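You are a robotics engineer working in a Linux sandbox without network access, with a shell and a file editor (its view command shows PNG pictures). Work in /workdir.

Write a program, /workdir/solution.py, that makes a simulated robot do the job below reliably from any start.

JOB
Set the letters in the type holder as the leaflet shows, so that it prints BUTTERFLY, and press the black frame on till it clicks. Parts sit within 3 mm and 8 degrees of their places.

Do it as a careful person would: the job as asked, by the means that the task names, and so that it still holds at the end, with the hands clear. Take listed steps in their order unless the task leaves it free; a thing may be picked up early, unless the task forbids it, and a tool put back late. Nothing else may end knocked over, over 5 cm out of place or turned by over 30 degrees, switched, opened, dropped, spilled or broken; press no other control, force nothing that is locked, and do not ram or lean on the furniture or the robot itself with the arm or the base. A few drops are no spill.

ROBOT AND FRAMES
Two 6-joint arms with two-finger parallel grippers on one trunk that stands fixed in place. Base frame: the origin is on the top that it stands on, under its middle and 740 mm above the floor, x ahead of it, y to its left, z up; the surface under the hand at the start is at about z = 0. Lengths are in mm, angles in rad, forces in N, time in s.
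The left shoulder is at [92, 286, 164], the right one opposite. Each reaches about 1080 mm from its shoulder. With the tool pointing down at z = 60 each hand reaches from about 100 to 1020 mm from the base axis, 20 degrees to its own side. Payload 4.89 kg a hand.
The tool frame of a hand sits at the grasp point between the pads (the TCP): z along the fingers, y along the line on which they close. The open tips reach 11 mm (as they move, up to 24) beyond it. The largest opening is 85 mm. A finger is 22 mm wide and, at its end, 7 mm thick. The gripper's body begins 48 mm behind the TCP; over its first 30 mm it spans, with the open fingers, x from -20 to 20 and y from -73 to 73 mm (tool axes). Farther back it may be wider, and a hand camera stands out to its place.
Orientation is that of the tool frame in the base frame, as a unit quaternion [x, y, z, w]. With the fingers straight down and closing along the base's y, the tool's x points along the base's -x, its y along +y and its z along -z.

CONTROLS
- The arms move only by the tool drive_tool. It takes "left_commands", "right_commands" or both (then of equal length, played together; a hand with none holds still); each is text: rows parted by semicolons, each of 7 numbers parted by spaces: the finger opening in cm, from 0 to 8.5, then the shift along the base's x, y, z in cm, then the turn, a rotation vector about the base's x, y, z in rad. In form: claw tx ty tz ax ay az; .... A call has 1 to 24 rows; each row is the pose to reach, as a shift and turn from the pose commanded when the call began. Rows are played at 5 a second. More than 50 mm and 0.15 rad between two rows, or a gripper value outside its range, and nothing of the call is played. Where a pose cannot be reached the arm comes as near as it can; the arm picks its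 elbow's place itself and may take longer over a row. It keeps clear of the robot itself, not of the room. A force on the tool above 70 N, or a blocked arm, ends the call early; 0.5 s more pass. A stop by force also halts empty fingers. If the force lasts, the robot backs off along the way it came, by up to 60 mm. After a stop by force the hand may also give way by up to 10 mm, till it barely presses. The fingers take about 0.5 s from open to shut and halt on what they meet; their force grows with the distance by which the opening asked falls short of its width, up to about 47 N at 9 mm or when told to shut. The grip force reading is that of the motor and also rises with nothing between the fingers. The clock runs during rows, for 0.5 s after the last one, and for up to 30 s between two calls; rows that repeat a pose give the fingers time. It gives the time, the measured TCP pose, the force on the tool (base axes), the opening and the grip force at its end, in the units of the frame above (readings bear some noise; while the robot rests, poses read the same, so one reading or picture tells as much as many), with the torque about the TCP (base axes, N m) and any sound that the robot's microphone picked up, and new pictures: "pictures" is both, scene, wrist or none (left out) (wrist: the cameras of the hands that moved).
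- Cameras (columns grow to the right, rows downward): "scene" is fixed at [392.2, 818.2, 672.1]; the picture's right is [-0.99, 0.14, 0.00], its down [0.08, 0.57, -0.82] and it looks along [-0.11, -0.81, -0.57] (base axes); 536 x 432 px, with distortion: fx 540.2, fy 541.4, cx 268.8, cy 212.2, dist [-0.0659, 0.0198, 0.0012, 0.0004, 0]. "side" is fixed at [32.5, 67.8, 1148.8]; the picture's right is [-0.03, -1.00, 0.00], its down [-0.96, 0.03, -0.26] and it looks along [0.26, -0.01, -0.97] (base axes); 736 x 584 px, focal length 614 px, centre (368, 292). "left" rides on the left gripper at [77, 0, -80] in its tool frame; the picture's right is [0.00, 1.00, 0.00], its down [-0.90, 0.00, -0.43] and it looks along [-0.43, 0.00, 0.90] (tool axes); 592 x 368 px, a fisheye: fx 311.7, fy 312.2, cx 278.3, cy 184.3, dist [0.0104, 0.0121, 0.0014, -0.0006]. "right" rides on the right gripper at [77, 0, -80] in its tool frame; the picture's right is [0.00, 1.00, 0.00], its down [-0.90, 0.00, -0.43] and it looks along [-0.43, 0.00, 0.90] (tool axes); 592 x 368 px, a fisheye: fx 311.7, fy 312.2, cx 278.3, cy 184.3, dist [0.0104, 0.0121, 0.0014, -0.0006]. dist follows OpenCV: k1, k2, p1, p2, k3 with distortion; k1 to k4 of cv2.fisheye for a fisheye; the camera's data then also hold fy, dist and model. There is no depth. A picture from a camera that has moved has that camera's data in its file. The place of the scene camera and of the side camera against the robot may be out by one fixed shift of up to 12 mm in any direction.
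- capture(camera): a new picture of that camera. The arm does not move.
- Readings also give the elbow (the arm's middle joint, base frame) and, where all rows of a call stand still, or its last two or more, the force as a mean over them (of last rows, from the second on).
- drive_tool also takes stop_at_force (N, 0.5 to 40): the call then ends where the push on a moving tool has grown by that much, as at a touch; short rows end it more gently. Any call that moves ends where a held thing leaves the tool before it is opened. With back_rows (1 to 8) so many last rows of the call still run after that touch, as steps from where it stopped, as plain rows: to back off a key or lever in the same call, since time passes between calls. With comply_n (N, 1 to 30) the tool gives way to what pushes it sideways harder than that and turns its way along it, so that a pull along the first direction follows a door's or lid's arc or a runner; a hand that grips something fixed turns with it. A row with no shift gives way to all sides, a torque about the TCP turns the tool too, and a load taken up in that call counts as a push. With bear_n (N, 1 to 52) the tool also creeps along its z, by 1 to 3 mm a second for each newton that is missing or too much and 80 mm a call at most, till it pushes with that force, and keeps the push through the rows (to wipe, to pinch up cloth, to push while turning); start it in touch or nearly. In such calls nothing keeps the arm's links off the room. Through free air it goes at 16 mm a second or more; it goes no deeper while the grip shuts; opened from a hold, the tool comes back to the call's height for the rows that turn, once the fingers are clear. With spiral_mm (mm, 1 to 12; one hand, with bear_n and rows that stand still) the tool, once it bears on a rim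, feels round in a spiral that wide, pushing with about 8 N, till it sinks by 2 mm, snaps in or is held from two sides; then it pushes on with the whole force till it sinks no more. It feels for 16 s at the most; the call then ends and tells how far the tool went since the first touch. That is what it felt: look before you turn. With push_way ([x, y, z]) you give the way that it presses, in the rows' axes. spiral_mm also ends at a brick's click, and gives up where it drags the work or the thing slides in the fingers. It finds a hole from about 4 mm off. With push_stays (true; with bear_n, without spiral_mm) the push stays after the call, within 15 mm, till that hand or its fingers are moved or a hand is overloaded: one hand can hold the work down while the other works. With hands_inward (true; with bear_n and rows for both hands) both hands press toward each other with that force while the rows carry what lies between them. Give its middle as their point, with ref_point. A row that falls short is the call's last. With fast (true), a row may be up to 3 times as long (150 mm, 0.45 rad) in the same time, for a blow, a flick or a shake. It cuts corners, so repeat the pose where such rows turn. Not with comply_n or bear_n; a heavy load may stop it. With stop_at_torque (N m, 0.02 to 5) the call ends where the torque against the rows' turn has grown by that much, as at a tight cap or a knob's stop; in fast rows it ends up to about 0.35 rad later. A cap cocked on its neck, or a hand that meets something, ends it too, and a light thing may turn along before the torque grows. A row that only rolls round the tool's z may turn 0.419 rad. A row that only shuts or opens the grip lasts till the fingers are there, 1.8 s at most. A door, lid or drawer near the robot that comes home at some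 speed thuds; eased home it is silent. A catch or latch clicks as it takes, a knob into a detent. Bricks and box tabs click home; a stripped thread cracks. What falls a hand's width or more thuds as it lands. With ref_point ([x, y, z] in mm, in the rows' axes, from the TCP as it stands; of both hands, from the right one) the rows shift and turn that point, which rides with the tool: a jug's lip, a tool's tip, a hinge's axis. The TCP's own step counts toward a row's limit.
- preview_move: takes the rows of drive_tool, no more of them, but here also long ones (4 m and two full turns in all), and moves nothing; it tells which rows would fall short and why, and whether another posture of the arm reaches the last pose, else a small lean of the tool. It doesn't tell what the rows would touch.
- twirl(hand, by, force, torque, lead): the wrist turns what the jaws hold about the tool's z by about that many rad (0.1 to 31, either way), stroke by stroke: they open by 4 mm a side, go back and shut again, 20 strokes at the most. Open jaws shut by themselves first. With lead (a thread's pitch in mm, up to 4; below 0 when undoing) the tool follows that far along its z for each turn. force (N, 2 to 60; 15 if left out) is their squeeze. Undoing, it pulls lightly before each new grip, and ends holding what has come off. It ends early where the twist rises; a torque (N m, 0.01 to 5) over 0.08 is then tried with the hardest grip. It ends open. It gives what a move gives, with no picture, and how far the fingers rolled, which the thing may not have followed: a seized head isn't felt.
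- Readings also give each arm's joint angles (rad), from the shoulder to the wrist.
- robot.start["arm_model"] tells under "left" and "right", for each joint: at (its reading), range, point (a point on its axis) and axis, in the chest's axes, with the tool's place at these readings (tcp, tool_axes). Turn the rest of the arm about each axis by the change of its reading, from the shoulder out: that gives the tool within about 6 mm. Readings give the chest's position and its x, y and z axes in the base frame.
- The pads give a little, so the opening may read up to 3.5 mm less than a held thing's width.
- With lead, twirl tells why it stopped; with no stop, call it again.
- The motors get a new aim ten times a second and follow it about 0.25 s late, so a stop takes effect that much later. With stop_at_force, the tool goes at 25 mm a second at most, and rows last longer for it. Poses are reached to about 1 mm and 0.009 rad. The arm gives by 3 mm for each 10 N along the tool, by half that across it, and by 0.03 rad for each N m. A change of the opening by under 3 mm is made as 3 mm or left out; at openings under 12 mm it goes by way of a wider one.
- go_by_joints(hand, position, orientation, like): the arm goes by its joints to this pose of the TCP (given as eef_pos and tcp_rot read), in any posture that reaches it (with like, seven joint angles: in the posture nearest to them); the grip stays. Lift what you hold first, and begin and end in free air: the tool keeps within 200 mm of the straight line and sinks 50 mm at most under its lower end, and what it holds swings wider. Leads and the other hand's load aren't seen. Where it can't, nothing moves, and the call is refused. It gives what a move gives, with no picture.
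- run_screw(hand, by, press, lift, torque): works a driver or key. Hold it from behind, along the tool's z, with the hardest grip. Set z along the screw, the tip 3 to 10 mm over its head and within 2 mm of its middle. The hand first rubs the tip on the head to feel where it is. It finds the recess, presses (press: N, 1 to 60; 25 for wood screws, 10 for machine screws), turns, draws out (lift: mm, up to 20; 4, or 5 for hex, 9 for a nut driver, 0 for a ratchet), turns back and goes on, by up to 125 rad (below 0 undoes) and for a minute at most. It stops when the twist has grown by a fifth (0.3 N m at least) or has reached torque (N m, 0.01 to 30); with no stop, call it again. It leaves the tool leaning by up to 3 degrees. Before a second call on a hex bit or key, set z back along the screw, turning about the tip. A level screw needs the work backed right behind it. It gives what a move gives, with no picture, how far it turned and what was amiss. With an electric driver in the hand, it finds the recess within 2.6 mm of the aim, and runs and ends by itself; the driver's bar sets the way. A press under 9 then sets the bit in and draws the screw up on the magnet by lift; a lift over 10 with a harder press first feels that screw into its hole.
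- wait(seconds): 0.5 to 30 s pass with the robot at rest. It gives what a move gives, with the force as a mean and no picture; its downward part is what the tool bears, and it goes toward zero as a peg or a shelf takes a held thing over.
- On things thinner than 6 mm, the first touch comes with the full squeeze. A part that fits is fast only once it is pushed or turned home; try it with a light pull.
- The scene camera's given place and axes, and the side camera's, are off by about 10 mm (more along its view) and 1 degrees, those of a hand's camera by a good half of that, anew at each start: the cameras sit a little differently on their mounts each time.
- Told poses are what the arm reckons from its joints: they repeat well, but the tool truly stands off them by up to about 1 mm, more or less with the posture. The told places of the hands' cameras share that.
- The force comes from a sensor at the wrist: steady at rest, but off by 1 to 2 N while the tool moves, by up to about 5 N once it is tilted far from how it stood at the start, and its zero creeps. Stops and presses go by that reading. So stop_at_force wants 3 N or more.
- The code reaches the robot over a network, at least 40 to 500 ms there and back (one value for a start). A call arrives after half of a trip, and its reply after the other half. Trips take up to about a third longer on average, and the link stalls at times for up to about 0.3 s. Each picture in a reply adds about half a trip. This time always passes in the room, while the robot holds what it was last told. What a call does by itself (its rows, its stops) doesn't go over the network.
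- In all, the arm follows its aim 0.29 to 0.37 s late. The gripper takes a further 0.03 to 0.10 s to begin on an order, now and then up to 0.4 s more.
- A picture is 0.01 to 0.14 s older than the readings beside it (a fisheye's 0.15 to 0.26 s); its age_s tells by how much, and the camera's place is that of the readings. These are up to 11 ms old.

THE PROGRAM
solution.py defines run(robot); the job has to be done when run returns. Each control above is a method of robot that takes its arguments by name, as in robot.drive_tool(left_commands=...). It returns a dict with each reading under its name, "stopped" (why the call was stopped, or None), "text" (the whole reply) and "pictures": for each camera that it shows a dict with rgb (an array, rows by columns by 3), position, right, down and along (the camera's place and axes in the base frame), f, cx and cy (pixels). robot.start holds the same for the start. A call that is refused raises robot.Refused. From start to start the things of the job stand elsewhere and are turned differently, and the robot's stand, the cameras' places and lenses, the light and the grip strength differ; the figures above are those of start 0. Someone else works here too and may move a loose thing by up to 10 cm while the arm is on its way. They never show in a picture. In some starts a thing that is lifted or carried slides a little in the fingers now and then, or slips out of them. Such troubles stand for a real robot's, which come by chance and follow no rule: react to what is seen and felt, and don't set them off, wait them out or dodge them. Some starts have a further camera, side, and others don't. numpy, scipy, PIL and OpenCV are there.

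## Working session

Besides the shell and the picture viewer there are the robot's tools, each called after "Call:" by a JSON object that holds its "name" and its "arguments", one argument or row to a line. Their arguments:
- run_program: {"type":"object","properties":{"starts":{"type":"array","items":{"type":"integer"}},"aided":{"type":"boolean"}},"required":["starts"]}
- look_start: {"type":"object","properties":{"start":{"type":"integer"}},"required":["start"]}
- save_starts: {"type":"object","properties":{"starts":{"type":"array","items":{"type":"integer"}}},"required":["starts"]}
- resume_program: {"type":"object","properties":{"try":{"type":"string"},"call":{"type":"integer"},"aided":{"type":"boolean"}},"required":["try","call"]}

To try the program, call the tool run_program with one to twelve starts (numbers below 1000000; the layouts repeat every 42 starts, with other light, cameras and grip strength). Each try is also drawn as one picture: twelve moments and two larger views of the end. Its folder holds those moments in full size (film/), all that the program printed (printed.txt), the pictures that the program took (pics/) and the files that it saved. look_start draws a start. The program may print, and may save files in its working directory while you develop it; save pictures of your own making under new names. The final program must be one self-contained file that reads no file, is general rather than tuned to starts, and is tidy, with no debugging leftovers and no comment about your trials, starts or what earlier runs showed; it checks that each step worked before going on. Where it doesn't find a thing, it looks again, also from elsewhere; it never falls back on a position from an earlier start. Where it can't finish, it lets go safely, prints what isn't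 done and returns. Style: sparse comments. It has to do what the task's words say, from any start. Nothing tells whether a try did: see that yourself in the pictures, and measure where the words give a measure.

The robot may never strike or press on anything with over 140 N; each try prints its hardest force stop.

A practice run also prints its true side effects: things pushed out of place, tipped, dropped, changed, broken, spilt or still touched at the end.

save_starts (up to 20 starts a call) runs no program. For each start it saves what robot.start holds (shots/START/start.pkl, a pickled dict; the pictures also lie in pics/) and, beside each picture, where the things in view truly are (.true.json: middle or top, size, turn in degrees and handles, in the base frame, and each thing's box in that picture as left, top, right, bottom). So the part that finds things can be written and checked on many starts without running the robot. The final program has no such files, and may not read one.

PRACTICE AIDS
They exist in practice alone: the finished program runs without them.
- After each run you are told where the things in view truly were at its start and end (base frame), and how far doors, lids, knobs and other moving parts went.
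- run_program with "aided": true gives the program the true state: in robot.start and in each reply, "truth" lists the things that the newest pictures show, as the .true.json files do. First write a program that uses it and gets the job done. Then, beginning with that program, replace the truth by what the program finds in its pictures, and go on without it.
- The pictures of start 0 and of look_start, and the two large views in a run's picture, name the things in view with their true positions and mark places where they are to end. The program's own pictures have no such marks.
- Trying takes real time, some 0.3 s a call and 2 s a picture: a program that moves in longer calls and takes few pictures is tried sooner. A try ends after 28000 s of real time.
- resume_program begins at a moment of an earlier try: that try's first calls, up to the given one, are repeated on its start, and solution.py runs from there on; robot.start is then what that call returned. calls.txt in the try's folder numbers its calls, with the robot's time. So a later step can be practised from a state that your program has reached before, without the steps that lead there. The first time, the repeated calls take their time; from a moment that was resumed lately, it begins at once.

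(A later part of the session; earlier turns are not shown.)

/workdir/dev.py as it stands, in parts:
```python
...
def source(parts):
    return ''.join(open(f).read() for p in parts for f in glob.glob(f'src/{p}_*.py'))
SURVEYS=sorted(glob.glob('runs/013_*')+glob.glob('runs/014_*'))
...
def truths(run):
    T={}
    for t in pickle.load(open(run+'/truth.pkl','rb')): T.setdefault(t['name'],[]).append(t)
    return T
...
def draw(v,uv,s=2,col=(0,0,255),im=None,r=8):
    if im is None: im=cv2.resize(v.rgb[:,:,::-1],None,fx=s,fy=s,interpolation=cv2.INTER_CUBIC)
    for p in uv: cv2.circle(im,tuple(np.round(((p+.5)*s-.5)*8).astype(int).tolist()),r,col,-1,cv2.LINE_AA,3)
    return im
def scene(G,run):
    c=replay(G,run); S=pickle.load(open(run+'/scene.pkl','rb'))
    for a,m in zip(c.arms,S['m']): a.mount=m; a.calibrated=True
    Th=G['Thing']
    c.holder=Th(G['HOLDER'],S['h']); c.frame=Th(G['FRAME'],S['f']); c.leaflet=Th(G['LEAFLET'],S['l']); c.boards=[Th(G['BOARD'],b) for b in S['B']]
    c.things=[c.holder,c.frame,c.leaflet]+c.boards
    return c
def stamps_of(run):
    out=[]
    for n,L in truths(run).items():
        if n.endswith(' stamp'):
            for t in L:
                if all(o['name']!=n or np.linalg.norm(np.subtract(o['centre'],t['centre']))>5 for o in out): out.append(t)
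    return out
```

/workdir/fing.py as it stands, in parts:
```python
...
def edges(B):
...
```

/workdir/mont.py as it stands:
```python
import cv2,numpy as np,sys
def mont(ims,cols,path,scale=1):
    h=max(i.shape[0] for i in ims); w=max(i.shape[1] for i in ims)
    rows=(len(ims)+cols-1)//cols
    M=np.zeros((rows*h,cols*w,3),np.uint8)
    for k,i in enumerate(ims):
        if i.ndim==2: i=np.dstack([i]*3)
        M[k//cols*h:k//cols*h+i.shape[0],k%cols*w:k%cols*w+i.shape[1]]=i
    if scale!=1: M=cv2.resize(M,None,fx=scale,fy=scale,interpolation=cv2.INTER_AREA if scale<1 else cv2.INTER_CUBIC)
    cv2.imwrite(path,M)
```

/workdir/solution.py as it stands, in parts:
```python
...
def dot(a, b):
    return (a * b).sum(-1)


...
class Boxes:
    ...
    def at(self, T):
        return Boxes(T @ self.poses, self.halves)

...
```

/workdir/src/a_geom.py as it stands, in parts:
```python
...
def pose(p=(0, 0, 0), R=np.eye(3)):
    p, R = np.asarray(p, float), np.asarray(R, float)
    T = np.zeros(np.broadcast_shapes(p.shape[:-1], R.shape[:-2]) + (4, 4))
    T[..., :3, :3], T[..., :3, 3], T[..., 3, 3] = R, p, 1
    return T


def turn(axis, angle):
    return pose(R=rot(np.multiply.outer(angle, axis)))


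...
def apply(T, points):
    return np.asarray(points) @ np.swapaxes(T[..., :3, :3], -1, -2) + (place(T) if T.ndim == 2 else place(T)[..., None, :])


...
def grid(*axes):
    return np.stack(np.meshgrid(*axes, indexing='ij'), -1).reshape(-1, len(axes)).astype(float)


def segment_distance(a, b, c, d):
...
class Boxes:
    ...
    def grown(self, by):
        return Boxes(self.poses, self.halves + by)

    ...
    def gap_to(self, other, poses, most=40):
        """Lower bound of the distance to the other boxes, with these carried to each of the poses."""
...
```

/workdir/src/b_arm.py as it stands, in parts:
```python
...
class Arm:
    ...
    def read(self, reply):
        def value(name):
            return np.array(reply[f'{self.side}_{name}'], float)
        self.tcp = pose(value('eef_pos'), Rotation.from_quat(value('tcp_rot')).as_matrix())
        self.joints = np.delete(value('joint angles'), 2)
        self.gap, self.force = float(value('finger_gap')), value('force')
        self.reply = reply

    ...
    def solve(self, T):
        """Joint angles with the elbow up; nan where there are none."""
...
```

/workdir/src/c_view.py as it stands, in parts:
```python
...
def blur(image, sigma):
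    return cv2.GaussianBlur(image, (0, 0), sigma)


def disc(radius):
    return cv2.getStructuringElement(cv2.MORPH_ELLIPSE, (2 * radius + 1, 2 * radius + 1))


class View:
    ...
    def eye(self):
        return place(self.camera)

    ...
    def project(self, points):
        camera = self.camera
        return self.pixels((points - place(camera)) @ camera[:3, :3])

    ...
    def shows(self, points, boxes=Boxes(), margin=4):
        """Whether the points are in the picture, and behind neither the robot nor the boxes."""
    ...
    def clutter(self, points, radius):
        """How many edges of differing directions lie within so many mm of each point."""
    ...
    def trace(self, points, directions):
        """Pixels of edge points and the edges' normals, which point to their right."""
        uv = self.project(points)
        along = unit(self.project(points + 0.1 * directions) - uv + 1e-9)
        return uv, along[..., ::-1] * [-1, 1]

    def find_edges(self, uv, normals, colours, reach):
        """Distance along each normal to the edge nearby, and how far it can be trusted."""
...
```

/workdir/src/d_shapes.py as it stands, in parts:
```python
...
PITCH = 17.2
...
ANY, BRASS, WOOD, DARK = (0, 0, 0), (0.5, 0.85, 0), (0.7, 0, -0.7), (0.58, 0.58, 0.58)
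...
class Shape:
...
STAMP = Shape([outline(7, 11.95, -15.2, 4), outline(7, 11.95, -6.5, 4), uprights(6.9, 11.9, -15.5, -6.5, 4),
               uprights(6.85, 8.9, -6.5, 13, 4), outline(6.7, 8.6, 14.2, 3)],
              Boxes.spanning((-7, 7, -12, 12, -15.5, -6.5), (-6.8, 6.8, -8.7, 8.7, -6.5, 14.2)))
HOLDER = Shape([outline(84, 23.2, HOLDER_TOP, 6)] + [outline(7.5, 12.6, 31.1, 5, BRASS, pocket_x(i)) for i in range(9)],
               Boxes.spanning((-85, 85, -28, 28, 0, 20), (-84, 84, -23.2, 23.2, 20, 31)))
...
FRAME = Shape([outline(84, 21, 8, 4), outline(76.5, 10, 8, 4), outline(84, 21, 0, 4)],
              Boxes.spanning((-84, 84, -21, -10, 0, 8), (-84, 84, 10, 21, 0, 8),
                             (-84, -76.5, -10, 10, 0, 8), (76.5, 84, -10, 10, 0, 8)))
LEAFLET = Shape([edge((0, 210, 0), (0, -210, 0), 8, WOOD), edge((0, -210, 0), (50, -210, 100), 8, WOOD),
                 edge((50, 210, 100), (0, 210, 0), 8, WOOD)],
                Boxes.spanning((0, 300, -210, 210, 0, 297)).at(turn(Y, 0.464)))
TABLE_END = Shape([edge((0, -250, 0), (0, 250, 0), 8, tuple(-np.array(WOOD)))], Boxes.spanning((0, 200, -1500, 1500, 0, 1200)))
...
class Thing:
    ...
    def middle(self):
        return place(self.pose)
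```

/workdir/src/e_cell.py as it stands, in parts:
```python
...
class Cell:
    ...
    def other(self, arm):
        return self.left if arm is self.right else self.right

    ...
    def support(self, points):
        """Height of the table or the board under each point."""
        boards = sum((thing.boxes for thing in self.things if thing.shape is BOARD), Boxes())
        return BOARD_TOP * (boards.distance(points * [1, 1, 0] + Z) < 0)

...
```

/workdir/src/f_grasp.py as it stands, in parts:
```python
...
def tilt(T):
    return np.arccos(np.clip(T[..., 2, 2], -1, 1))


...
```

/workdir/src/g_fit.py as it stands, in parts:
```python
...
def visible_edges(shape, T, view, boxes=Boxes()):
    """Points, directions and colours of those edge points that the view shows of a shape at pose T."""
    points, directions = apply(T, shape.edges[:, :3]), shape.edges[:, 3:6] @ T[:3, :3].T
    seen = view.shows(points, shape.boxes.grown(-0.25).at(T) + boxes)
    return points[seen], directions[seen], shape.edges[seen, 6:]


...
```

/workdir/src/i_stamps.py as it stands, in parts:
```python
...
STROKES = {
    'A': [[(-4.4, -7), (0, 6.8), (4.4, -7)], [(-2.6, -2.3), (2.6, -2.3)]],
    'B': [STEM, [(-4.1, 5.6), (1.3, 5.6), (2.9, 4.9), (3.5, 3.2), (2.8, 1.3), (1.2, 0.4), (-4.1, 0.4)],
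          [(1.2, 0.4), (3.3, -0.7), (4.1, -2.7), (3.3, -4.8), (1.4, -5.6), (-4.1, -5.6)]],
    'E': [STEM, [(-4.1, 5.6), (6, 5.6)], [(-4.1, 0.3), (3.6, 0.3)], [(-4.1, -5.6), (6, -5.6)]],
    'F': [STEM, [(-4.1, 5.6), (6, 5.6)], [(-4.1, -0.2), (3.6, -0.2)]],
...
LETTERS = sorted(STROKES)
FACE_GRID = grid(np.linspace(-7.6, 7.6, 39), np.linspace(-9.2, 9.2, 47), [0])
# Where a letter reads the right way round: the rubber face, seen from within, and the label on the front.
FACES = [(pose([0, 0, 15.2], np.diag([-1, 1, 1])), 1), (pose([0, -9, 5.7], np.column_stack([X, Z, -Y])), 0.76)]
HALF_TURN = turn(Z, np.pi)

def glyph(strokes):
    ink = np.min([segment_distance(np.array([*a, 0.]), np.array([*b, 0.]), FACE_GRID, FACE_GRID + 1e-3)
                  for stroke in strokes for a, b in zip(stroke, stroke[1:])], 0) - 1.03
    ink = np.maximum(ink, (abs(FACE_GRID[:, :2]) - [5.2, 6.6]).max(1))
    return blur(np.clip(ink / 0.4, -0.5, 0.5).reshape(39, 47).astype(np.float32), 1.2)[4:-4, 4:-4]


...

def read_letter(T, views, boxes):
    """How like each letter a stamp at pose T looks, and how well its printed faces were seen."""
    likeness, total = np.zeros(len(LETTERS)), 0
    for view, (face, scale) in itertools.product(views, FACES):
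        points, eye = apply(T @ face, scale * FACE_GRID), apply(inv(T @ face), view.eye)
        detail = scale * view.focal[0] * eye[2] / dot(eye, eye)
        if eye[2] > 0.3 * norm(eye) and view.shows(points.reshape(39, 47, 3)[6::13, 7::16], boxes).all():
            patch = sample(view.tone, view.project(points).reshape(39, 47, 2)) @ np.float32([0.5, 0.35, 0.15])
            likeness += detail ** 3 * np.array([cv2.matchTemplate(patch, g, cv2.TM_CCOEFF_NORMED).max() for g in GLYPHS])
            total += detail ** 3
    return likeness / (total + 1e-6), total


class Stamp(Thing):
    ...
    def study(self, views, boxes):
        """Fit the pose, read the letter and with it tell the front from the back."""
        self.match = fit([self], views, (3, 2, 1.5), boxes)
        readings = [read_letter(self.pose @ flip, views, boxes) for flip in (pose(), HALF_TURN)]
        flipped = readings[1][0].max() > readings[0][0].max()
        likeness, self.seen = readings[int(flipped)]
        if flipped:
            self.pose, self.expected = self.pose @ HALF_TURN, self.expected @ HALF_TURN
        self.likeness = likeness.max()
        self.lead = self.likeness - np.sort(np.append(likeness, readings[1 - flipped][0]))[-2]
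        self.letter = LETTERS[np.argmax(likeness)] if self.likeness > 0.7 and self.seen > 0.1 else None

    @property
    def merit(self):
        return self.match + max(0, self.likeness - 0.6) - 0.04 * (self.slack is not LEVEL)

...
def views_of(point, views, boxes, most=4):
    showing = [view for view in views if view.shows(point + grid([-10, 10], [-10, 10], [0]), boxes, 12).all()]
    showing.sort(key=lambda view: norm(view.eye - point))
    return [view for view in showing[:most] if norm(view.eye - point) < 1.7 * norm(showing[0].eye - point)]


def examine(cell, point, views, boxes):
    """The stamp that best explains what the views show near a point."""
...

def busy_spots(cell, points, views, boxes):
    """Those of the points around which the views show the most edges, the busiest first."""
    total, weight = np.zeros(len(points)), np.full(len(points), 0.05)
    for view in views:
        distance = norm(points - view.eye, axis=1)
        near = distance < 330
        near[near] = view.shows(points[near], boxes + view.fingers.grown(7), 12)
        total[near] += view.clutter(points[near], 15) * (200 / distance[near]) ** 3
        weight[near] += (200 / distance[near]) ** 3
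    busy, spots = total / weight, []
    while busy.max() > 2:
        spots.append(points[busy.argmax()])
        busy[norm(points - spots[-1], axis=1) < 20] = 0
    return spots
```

```bash
cd /workdir && python3 - <<'EOF'
p='/workdir/src/i_stamps.py'; s=open(p).read()
a=s.index("def glyph(strokes)"); b=s.index("def read_letter")
s=s[:a]+'''def ink(strokes):
    """Distance from a letter's outline over FACE_GRID; below zero on the letter."""
    beside = np.min([segment_distance(np.array([*a, 0.]), np.array([*b, 0.]), FACE_GRID, FACE_GRID + 1e-3)
                     for stroke in strokes for a, b in zip(stroke, stroke[1:])], 0) - 1.03
    return np.maximum(beside, (abs(FACE_GRID[:, :2]) - [5.2, 6.6]).max(1)).reshape(39, 47).astype(np.float32)


def lettered(distance):
    """The shape of a stamp with the edges of its letter."""
    outward = np.dstack([*np.gradient(distance, 0.4), 0 * distance]).reshape(-1, 3)
    on = np.flatnonzero((abs(distance.ravel()) < 0.2) & (norm(outward, axis=1) > 0.95))[::5]
    points = apply(FACES[0][0], FACE_GRID[on] - distance.reshape(-1, 1)[on] * outward[on])
    return Shape([STAMP.edges, np.hstack([points, np.cross(Z, outward[on] * [-1, 1, 1]), np.tile(DARK, (len(on), 1))])], STAMP.boxes)


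GLYPHS = [blur(np.clip(ink(STROKES[letter]), -0.2, 0.2), 1.3)[4:-4, 4:-4] for letter in LETTERS]
LETTERED = {letter: lettered(ink(STROKES[letter])) for letter in LETTERS}


'''+s[b:]
s=s.replace("pose([0, 0, 15.2], np.diag","pose([0, 0, 15], np.diag")
s=s.replace("""self.seen > 0.1 else None
""","""self.seen > 0.1 else None
        if self.letter:
            self.shape = LETTERED[self.letter]
            fit([self], views, (2, 1.5), boxes)
""")
a=s.index("def busy_spots")
s=s[:a]+'''def busy_spots(cell, centre, spread, views, boxes):
    """Points around which the views show many edges, the busiest first; and points that no view shows."""
    axes = [np.arange(c - s, c + s, 4) for c, s in zip(centre, spread)]
    points = grid(*axes, [16])
    points[:, 2] += cell.support(points)
    total, weight = np.zeros(len(points)), np.zeros(len(points))
    free = boxes.distance(points) > 5
    for view in views:
        distance = norm(points - view.eye, axis=1)
        near = free & (distance < 330)
        near[near] = view.shows(points[near], boxes + view.fingers.grown(7), 12)
        total[near] += view.clutter(points[near], 15) * (200 / distance[near]) ** 3
        weight[near] += (200 / distance[near]) ** 3
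    busy = blur((total / (weight + 0.05)).reshape(len(axes[0]), -1), 1)
    peaks = np.flatnonzero((busy == cv2.dilate(busy, disc(2))) & (busy > 1.8))
    return points[peaks[np.argsort(-busy.ravel()[peaks])]], points[free & (weight < 0.3)]


def find_stamps(cell, spots, views, boxes):
    found = []
    for spot in spots:
        others = sum((stamp.boxes for stamp in found if stamp.letter), boxes)
        some = views_of(spot, views, others)
        if some and others.distance(spot) > 5:
            found.append(examine(cell, spot, some, others))
    kept = []
    for stamp in sorted(found, key=lambda stamp: -stamp.merit):
        if stamp.merit > 0.42 and stamp.boxes.gap_to(sum((other.boxes for other in kept), boxes), pose()[None]) > -2.5:
            kept.append(stamp)
    return kept


'''
open(p,'w').write(s)
EOF
cat > t7.py <<'EOF'
from dev import *
exec(source('abcdefghi'))
out=[]
for run in SURVEYS[int(sys.argv[1])::2]:
    c=scene(globals(),run); h=c.holder.middle; TS=stamps_of(run); t0=time.time()
    R=[v for v in c.views if v.arm is c.right]; L=[v for v in c.views if v.arm is c.left]
    V=c.views if len(sys.argv)>2 else R[:12]+L[:11]
    boxes=c.holder.boxes+c.frame.boxes+c.leaflet.boxes
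    spots,_=busy_spots(c,h+[0,0,0],(300,460),V,boxes); junk=[]
    for s in find_stamps(c,spots,V,boxes):
        t=min(TS,key=lambda t:norm(t['centre']-s.middle)); e=norm(t['centre']-s.middle)
        if e<14 and 'hit' not in t:
            t['hit']=1
            dy=(np.degrees(np.arctan2(s.pose[1,0],s.pose[0,0]))-t['yaw']+180)%360-180
            bad=e>1.6 or s.letter!=t['name'][7].upper() or abs(np.degrees(tilt(s.pose))-t['tilt'])>3 or (t['tilt']<50 and abs(dy)>2.5)
            if t['tilt']==0: out.append((s.match,s.likeness,s.lead,e,abs(dy)))
            if bad or s.likeness<0.85: print('  ',t['name'][7],t['tilt'],'->',s.letter,'%.0f e%.1f dy%.0f m%.2f l%.2f +%.2f s%.1f'%(np.degrees(tilt(s.pose)),e,dy*(t['tilt']<50),s.match,s.likeness,s.lead,s.seen))
        else: junk.append((s.letter,round(s.merit,2).item(),(s.middle-h)[:2].round().astype(int).tolist()))
    print(run[-2:],len(spots),'missed',[(t['name'][7],t['centre']) for t in TS if 'hit' not in t],'junk',junk,round(time.time()-t0))
print(np.percentile(out,[0,50,100],axis=0))
EOF
cat > par.sh <<'EOF'
export OMP_NUM_THREADS=1 OPENBLAS_NUM_THREADS=1
f=$1; shift
python3 $f 0 "$@" > v/o0.txt 2>&1 &
python3 $f 1 "$@" > v/o1.txt 2>&1; wait; cat v/o0.txt v/o1.txt
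EOF
bash par.sh t7.py all
```

```text
43 34 missed [] junk [] 21
   r 99 -> None 99 e0.7 dy0 m0.51 l0.62 +0.01 s1.4
   y 99 -> None 99 e0.2 dy0 m0.52 l0.45 +0.28 s9.1
49 34 missed [] junk [] 18
   e 19 -> E 22 e1.7 dy-2 m0.48 l0.96 +0.19 s8.9
   f 24 -> None 22 e2.9 dy3 m0.41 l0.68 +0.03 s11.8
55 31 missed [] junk [] 17
   b 90 -> None 90 e0.8 dy0 m0.66 l0.18 +0.06 s0.2
63 28 missed [('u', [144.0, -351.0, 15.0])] junk [(None, 0.46, [258, -185])] 17
   e 90 -> E 90 e0.3 dy0 m0.70 l0.81 +0.15 s0.6
   u 90 -> None 90 e1.1 dy0 m0.45 l0.25 +0.11 s2.4
65 32 missed [] junk [] 21
   r 0 -> R 0 e0.6 dy-3 m0.38 l0.87 +0.06 s13.7
   b 99 -> B 99 e0.6 dy-0 m0.40 l0.82 +0.12 s9.3
   y 90 -> None 90 e0.4 dy-0 m0.52 l0.19 +0.06 s0.3
77 28 missed [] junk [(None, 0.46, [212, -157])] 17
[[0.38 0.87 0.06 0.38 0.01]
 [0.65 0.96 0.15 0.67 0.51]
 [0.73 0.98 0.37 1.38 3.4 ]]
   t 90 -> T 90 e0.4 dy-0 m0.68 l0.81 +0.21 s0.7
45 33 missed [] junk [] 22
   f 90 -> F 90 e0.2 dy-0 m0.61 l0.83 +0.09 s0.8
   t 90 -> None 90 e0.7 dy0 m0.71 l0.57 +0.31 s0.2
   t 90 -> None 90 e0.6 dy0 m0.54 l0.00 +0.00 s0.0
52 35 missed [] junk [] 19
   y 90 -> None 90 e0.6 dy0 m0.58 l0.00 +0.00 s0.0
61 29 missed [('f', [209.0, -299.0, 7.0])] junk [(None, 0.44, [160, -177])] 19
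   y 90 -> Y 90 e0.3 dy0 m0.61 l0.73 +0.09 s1.6
64 30 missed [] junk [] 20
73 30 missed [] junk [(None, 0.44, [198, 449])] 18
   u 0 -> U 0 e1.1 dy8 m0.41 l0.90 +0.27 s5.2
   b 90 -> B 90 e0.9 dy-0 m0.56 l0.74 +0.14 s0.6
82 33 missed [] junk [] 19
[[0.35 0.9  0.07 0.38 0.01]
 [0.65 0.96 0.15 0.7  0.44]
 [0.79 0.98 0.35 1.19 7.73]]
```

```bash
cd /workdir && cat > t8.py <<'EOF'
from dev import *
exec(source('abcdefghi'))
ims=[]
for arg in sys.argv[1:]:
    run=[r for r in SURVEYS if r.endswith(arg[:2])][0]
    c=scene(globals(),run); t=sorted([t for t in stamps_of(run) if t['name'][7]==arg[2]],key=lambda t:-t['tilt'])[0]
    p=np.array(t['centre']); boxes=c.holder.boxes+c.frame.boxes+c.leaflet.boxes
    W=views_of(p,c.views,boxes); s=examine(c,p,W,boxes)
    print(arg,s.letter,round(s.match,2),round(s.likeness,2),s.middle-p,np.degrees(tilt(s.pose)).round(),[round(norm(v.eye-p)) for v in W])
    for v in (W+[None]*4)[:4]:
        if v is None: ims.append(np.zeros((230,230,3),np.uint8)); continue
        P,D,_=visible_edges(STAMP,s.pose,v); im=draw(v,v.project(P),2.5,r=6)
        ims.append(cv2.getRectSubPix(im,(230,230),tuple(map(float,v.project(p)*2.5))))
mont(ims,8,'v/a.png')
EOF
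python3 t8.py 55f 63u 61f 65u 77r 82u 49y 77b 63b 52t 61y 77y
```

```text
55f F 0.47 0.85 [-0.14  0.31  2.24] 21.0 [171, 247, 247, 247]
63u U 0.38 0.95 [0.52 0.02 0.54] 0.0 [157, 247]
61f None 0.53 0.0 [-0.08 -0.04 -0.01] 90.0 [166, 166, 166, 181]
65u None 0.44 0.24 [-0.29 -0.9   0.01] 90.0 [158, 158, 158, 246]
77r R 0.45 0.94 [ 0.2  -0.37  0.47] 0.0 [151, 227]
82u U 0.42 0.9 [-0.58  0.88  0.5 ] 0.0 [170]
49y None 0.52 0.45 [ 0.11 -0.17 -0.13] 99.0 [157, 157, 157, 252]
77b B 0.49 0.84 [ 0.49 -0.39 -0.14] 99.0 [150, 150, 151, 211]
63b None 0.66 0.19 [0.8  0.18 0.03] 90.0 [159, 159, 159, 245]
52t None 0.71 0.57 [ 0.42 -0.5  -0.03] 90.0 [161, 161, 161, 254]
61y None 0.57 0.0 [-0.34 -0.5  -0.02] 90.0 [150, 150, 150, 191]
77y None 0.57 0.63 [ 0.21  0.37 -0.07] 90.0 [150, 150, 150, 249]
```

View /workdir/v/a.png

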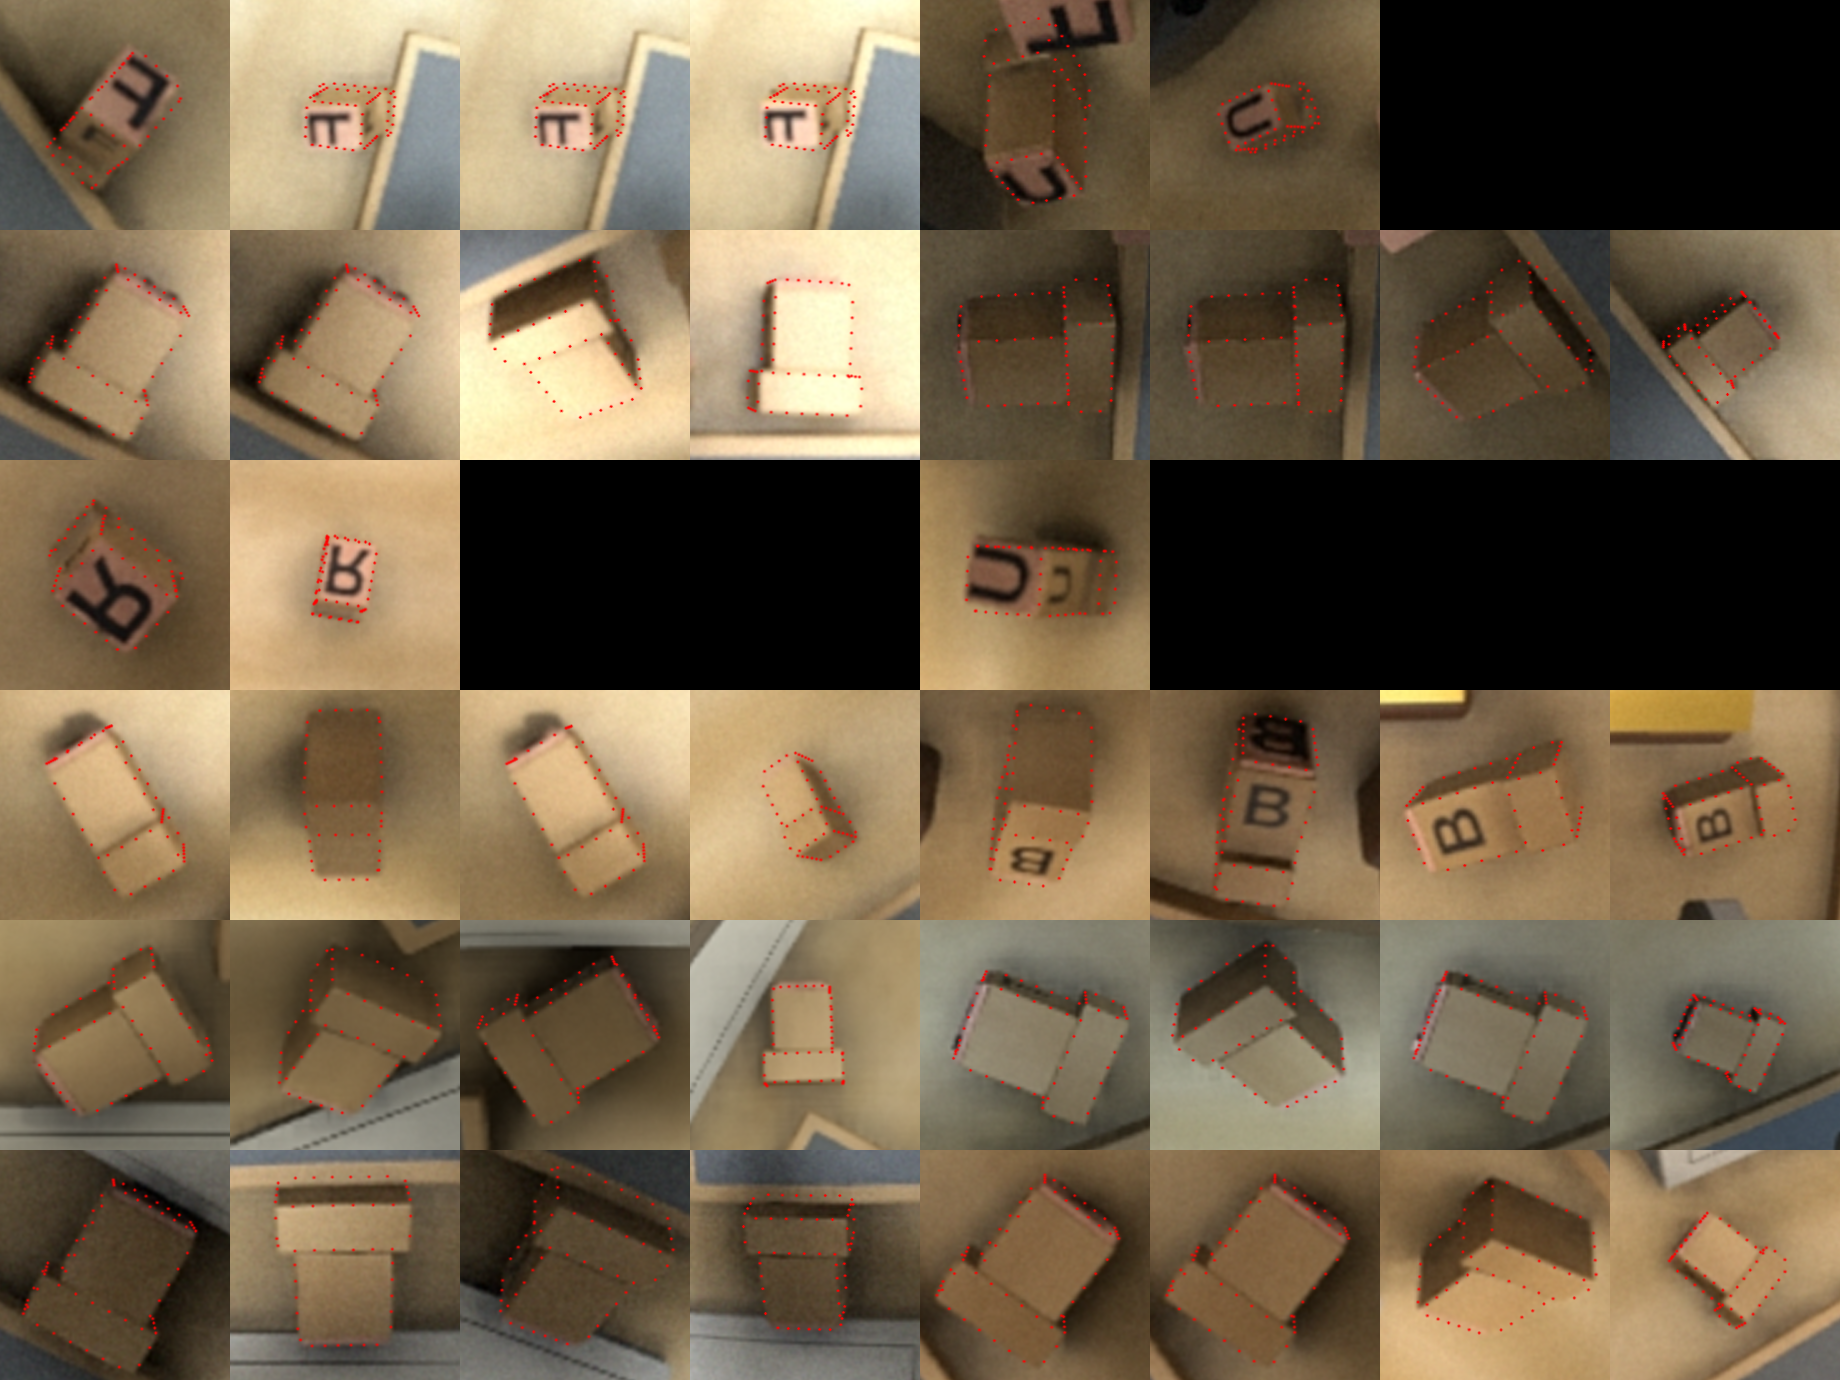

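```bash
cd /workdir && cat > t9.py <<'EOF'
from dev import *
exec(source('abcdefghi'))
def dims(shape,obs,groups):
    E=shape.edges[:,:3]
    for name,g,cx in groups:
        A=np.vstack([(o[2]*np.c_[np.sign(E[:,0]-cx)*(abs(shape.edges[:,3])<.5),np.sign(E[:,1])*(abs(shape.edges[:,4])<.5),np.ones(len(E))])[g] for o in obs]); d=np.concatenate([o[0][g] for o in obs]); w=np.concatenate([o[1][g] for o in obs])
        x=np.zeros(3)
        for _ in range(8):
            ww=w/(1+((d-A@x)/.8)**2)**2; x=np.linalg.solve(A.T*ww@A+np.eye(3),A.T*ww@d)
        print(name,x,round(ww.sum()/w.sum(),2),round(w.mean(),2))
def res(th,v):
    T=th.pose;S=th.shape
    pts,dirs=apply(T,S.edges[:,:3]),S.edges[:,3:6]@T[:3,:3].T
    seen=v.shows(pts,S.boxes.grown(-.25).at(T)); uv,n=v.trace(pts,dirs); d,w=v.find_edges(uv,n,S.edges[:,6:],2)
    return d,w*seen,100*dot(v.project(pts[:,None]+0.01*np.eye(3))-uv[:,None],n[:,None])@T[:3,:3]
fo=[];ho=[];ims=[]
for k,run in enumerate(SURVEYS):
    c=scene(globals(),run)
    for th,o in ((c.frame,fo),(c.holder,ho)):
        W=[v for v in c.views if norm(v.eye-th.middle)<270 and v.shows(th.middle[None]+30*Z,margin=60)[0]]
        fit([th],W,(4,3,2,1.5))
        for v in W:
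            t=Thing(th.shape,th.pose); fit([t],[v],(2,1.5)); o.append(res(t,v))
        if th is c.frame and k<3:
            v=min(W,key=lambda v:norm(v.eye-th.middle)); im=draw(v,v.project(visible_edges(FRAME,th.pose,v)[0]),2.5,r=6)
            ims.append(cv2.getRectSubPix(im,(620,600),tuple(map(float,v.project(th.middle)*2.5))))
    lf=truths(run)['stamp leaflet'][0]; T=pose([*lf['centre'][:2],0])@turn(Z,np.radians(lf['yaw']+90))@pose(-96*X)
    if k<3:
        v=c.views[1]; im=draw(v,v.project(visible_edges(LEAFLET,T,v)[0]),1.05,r=8); ims.append(im[100:])
        v=c.views[0]; im=draw(v,v.project(visible_edges(TABLE_END,pose(c.holder.middle+[0,-665,0])@turn(Z,-np.pi/2),v)[0]),1.05,r=8); ims[-1]=np.vstack([ims[-1],im[:314]])
E=FRAME.edges
dims(FRAME,fo,[('top',(E[:,2]==8)&((abs(E[:,0])==84)|(abs(E[:,1])==21)),0),('win',(E[:,2]==8)&(abs(E[:,0])<84)&(abs(E[:,1])<21)&((abs(E[:,0])==76.5)|(abs(E[:,1])==10)),0),('bot',E[:,2]==0,0)])
E=HOLDER.edges
dims(HOLDER,ho,[('top',E[:,2]==32,0),('pock',E[:,2]<32,np.round(E[:,0]/PITCH)*PITCH)])
mont(ims[::2]+ims[1::2],3,'v/a.png')
EOF
python3 t9.py
```

```text
top [-0.13 -0.12 -0.18] 0.72 0.73
win [ 0.15  0.03 -0.15] 0.73 0.8
bot [-0.17 -0.42  0.02] 0.58 0.33
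top [-0.07  0.12 -0.03] 0.77 0.91
pock [ 0.22  0.28 -0.2 ] 0.64 0.97
```

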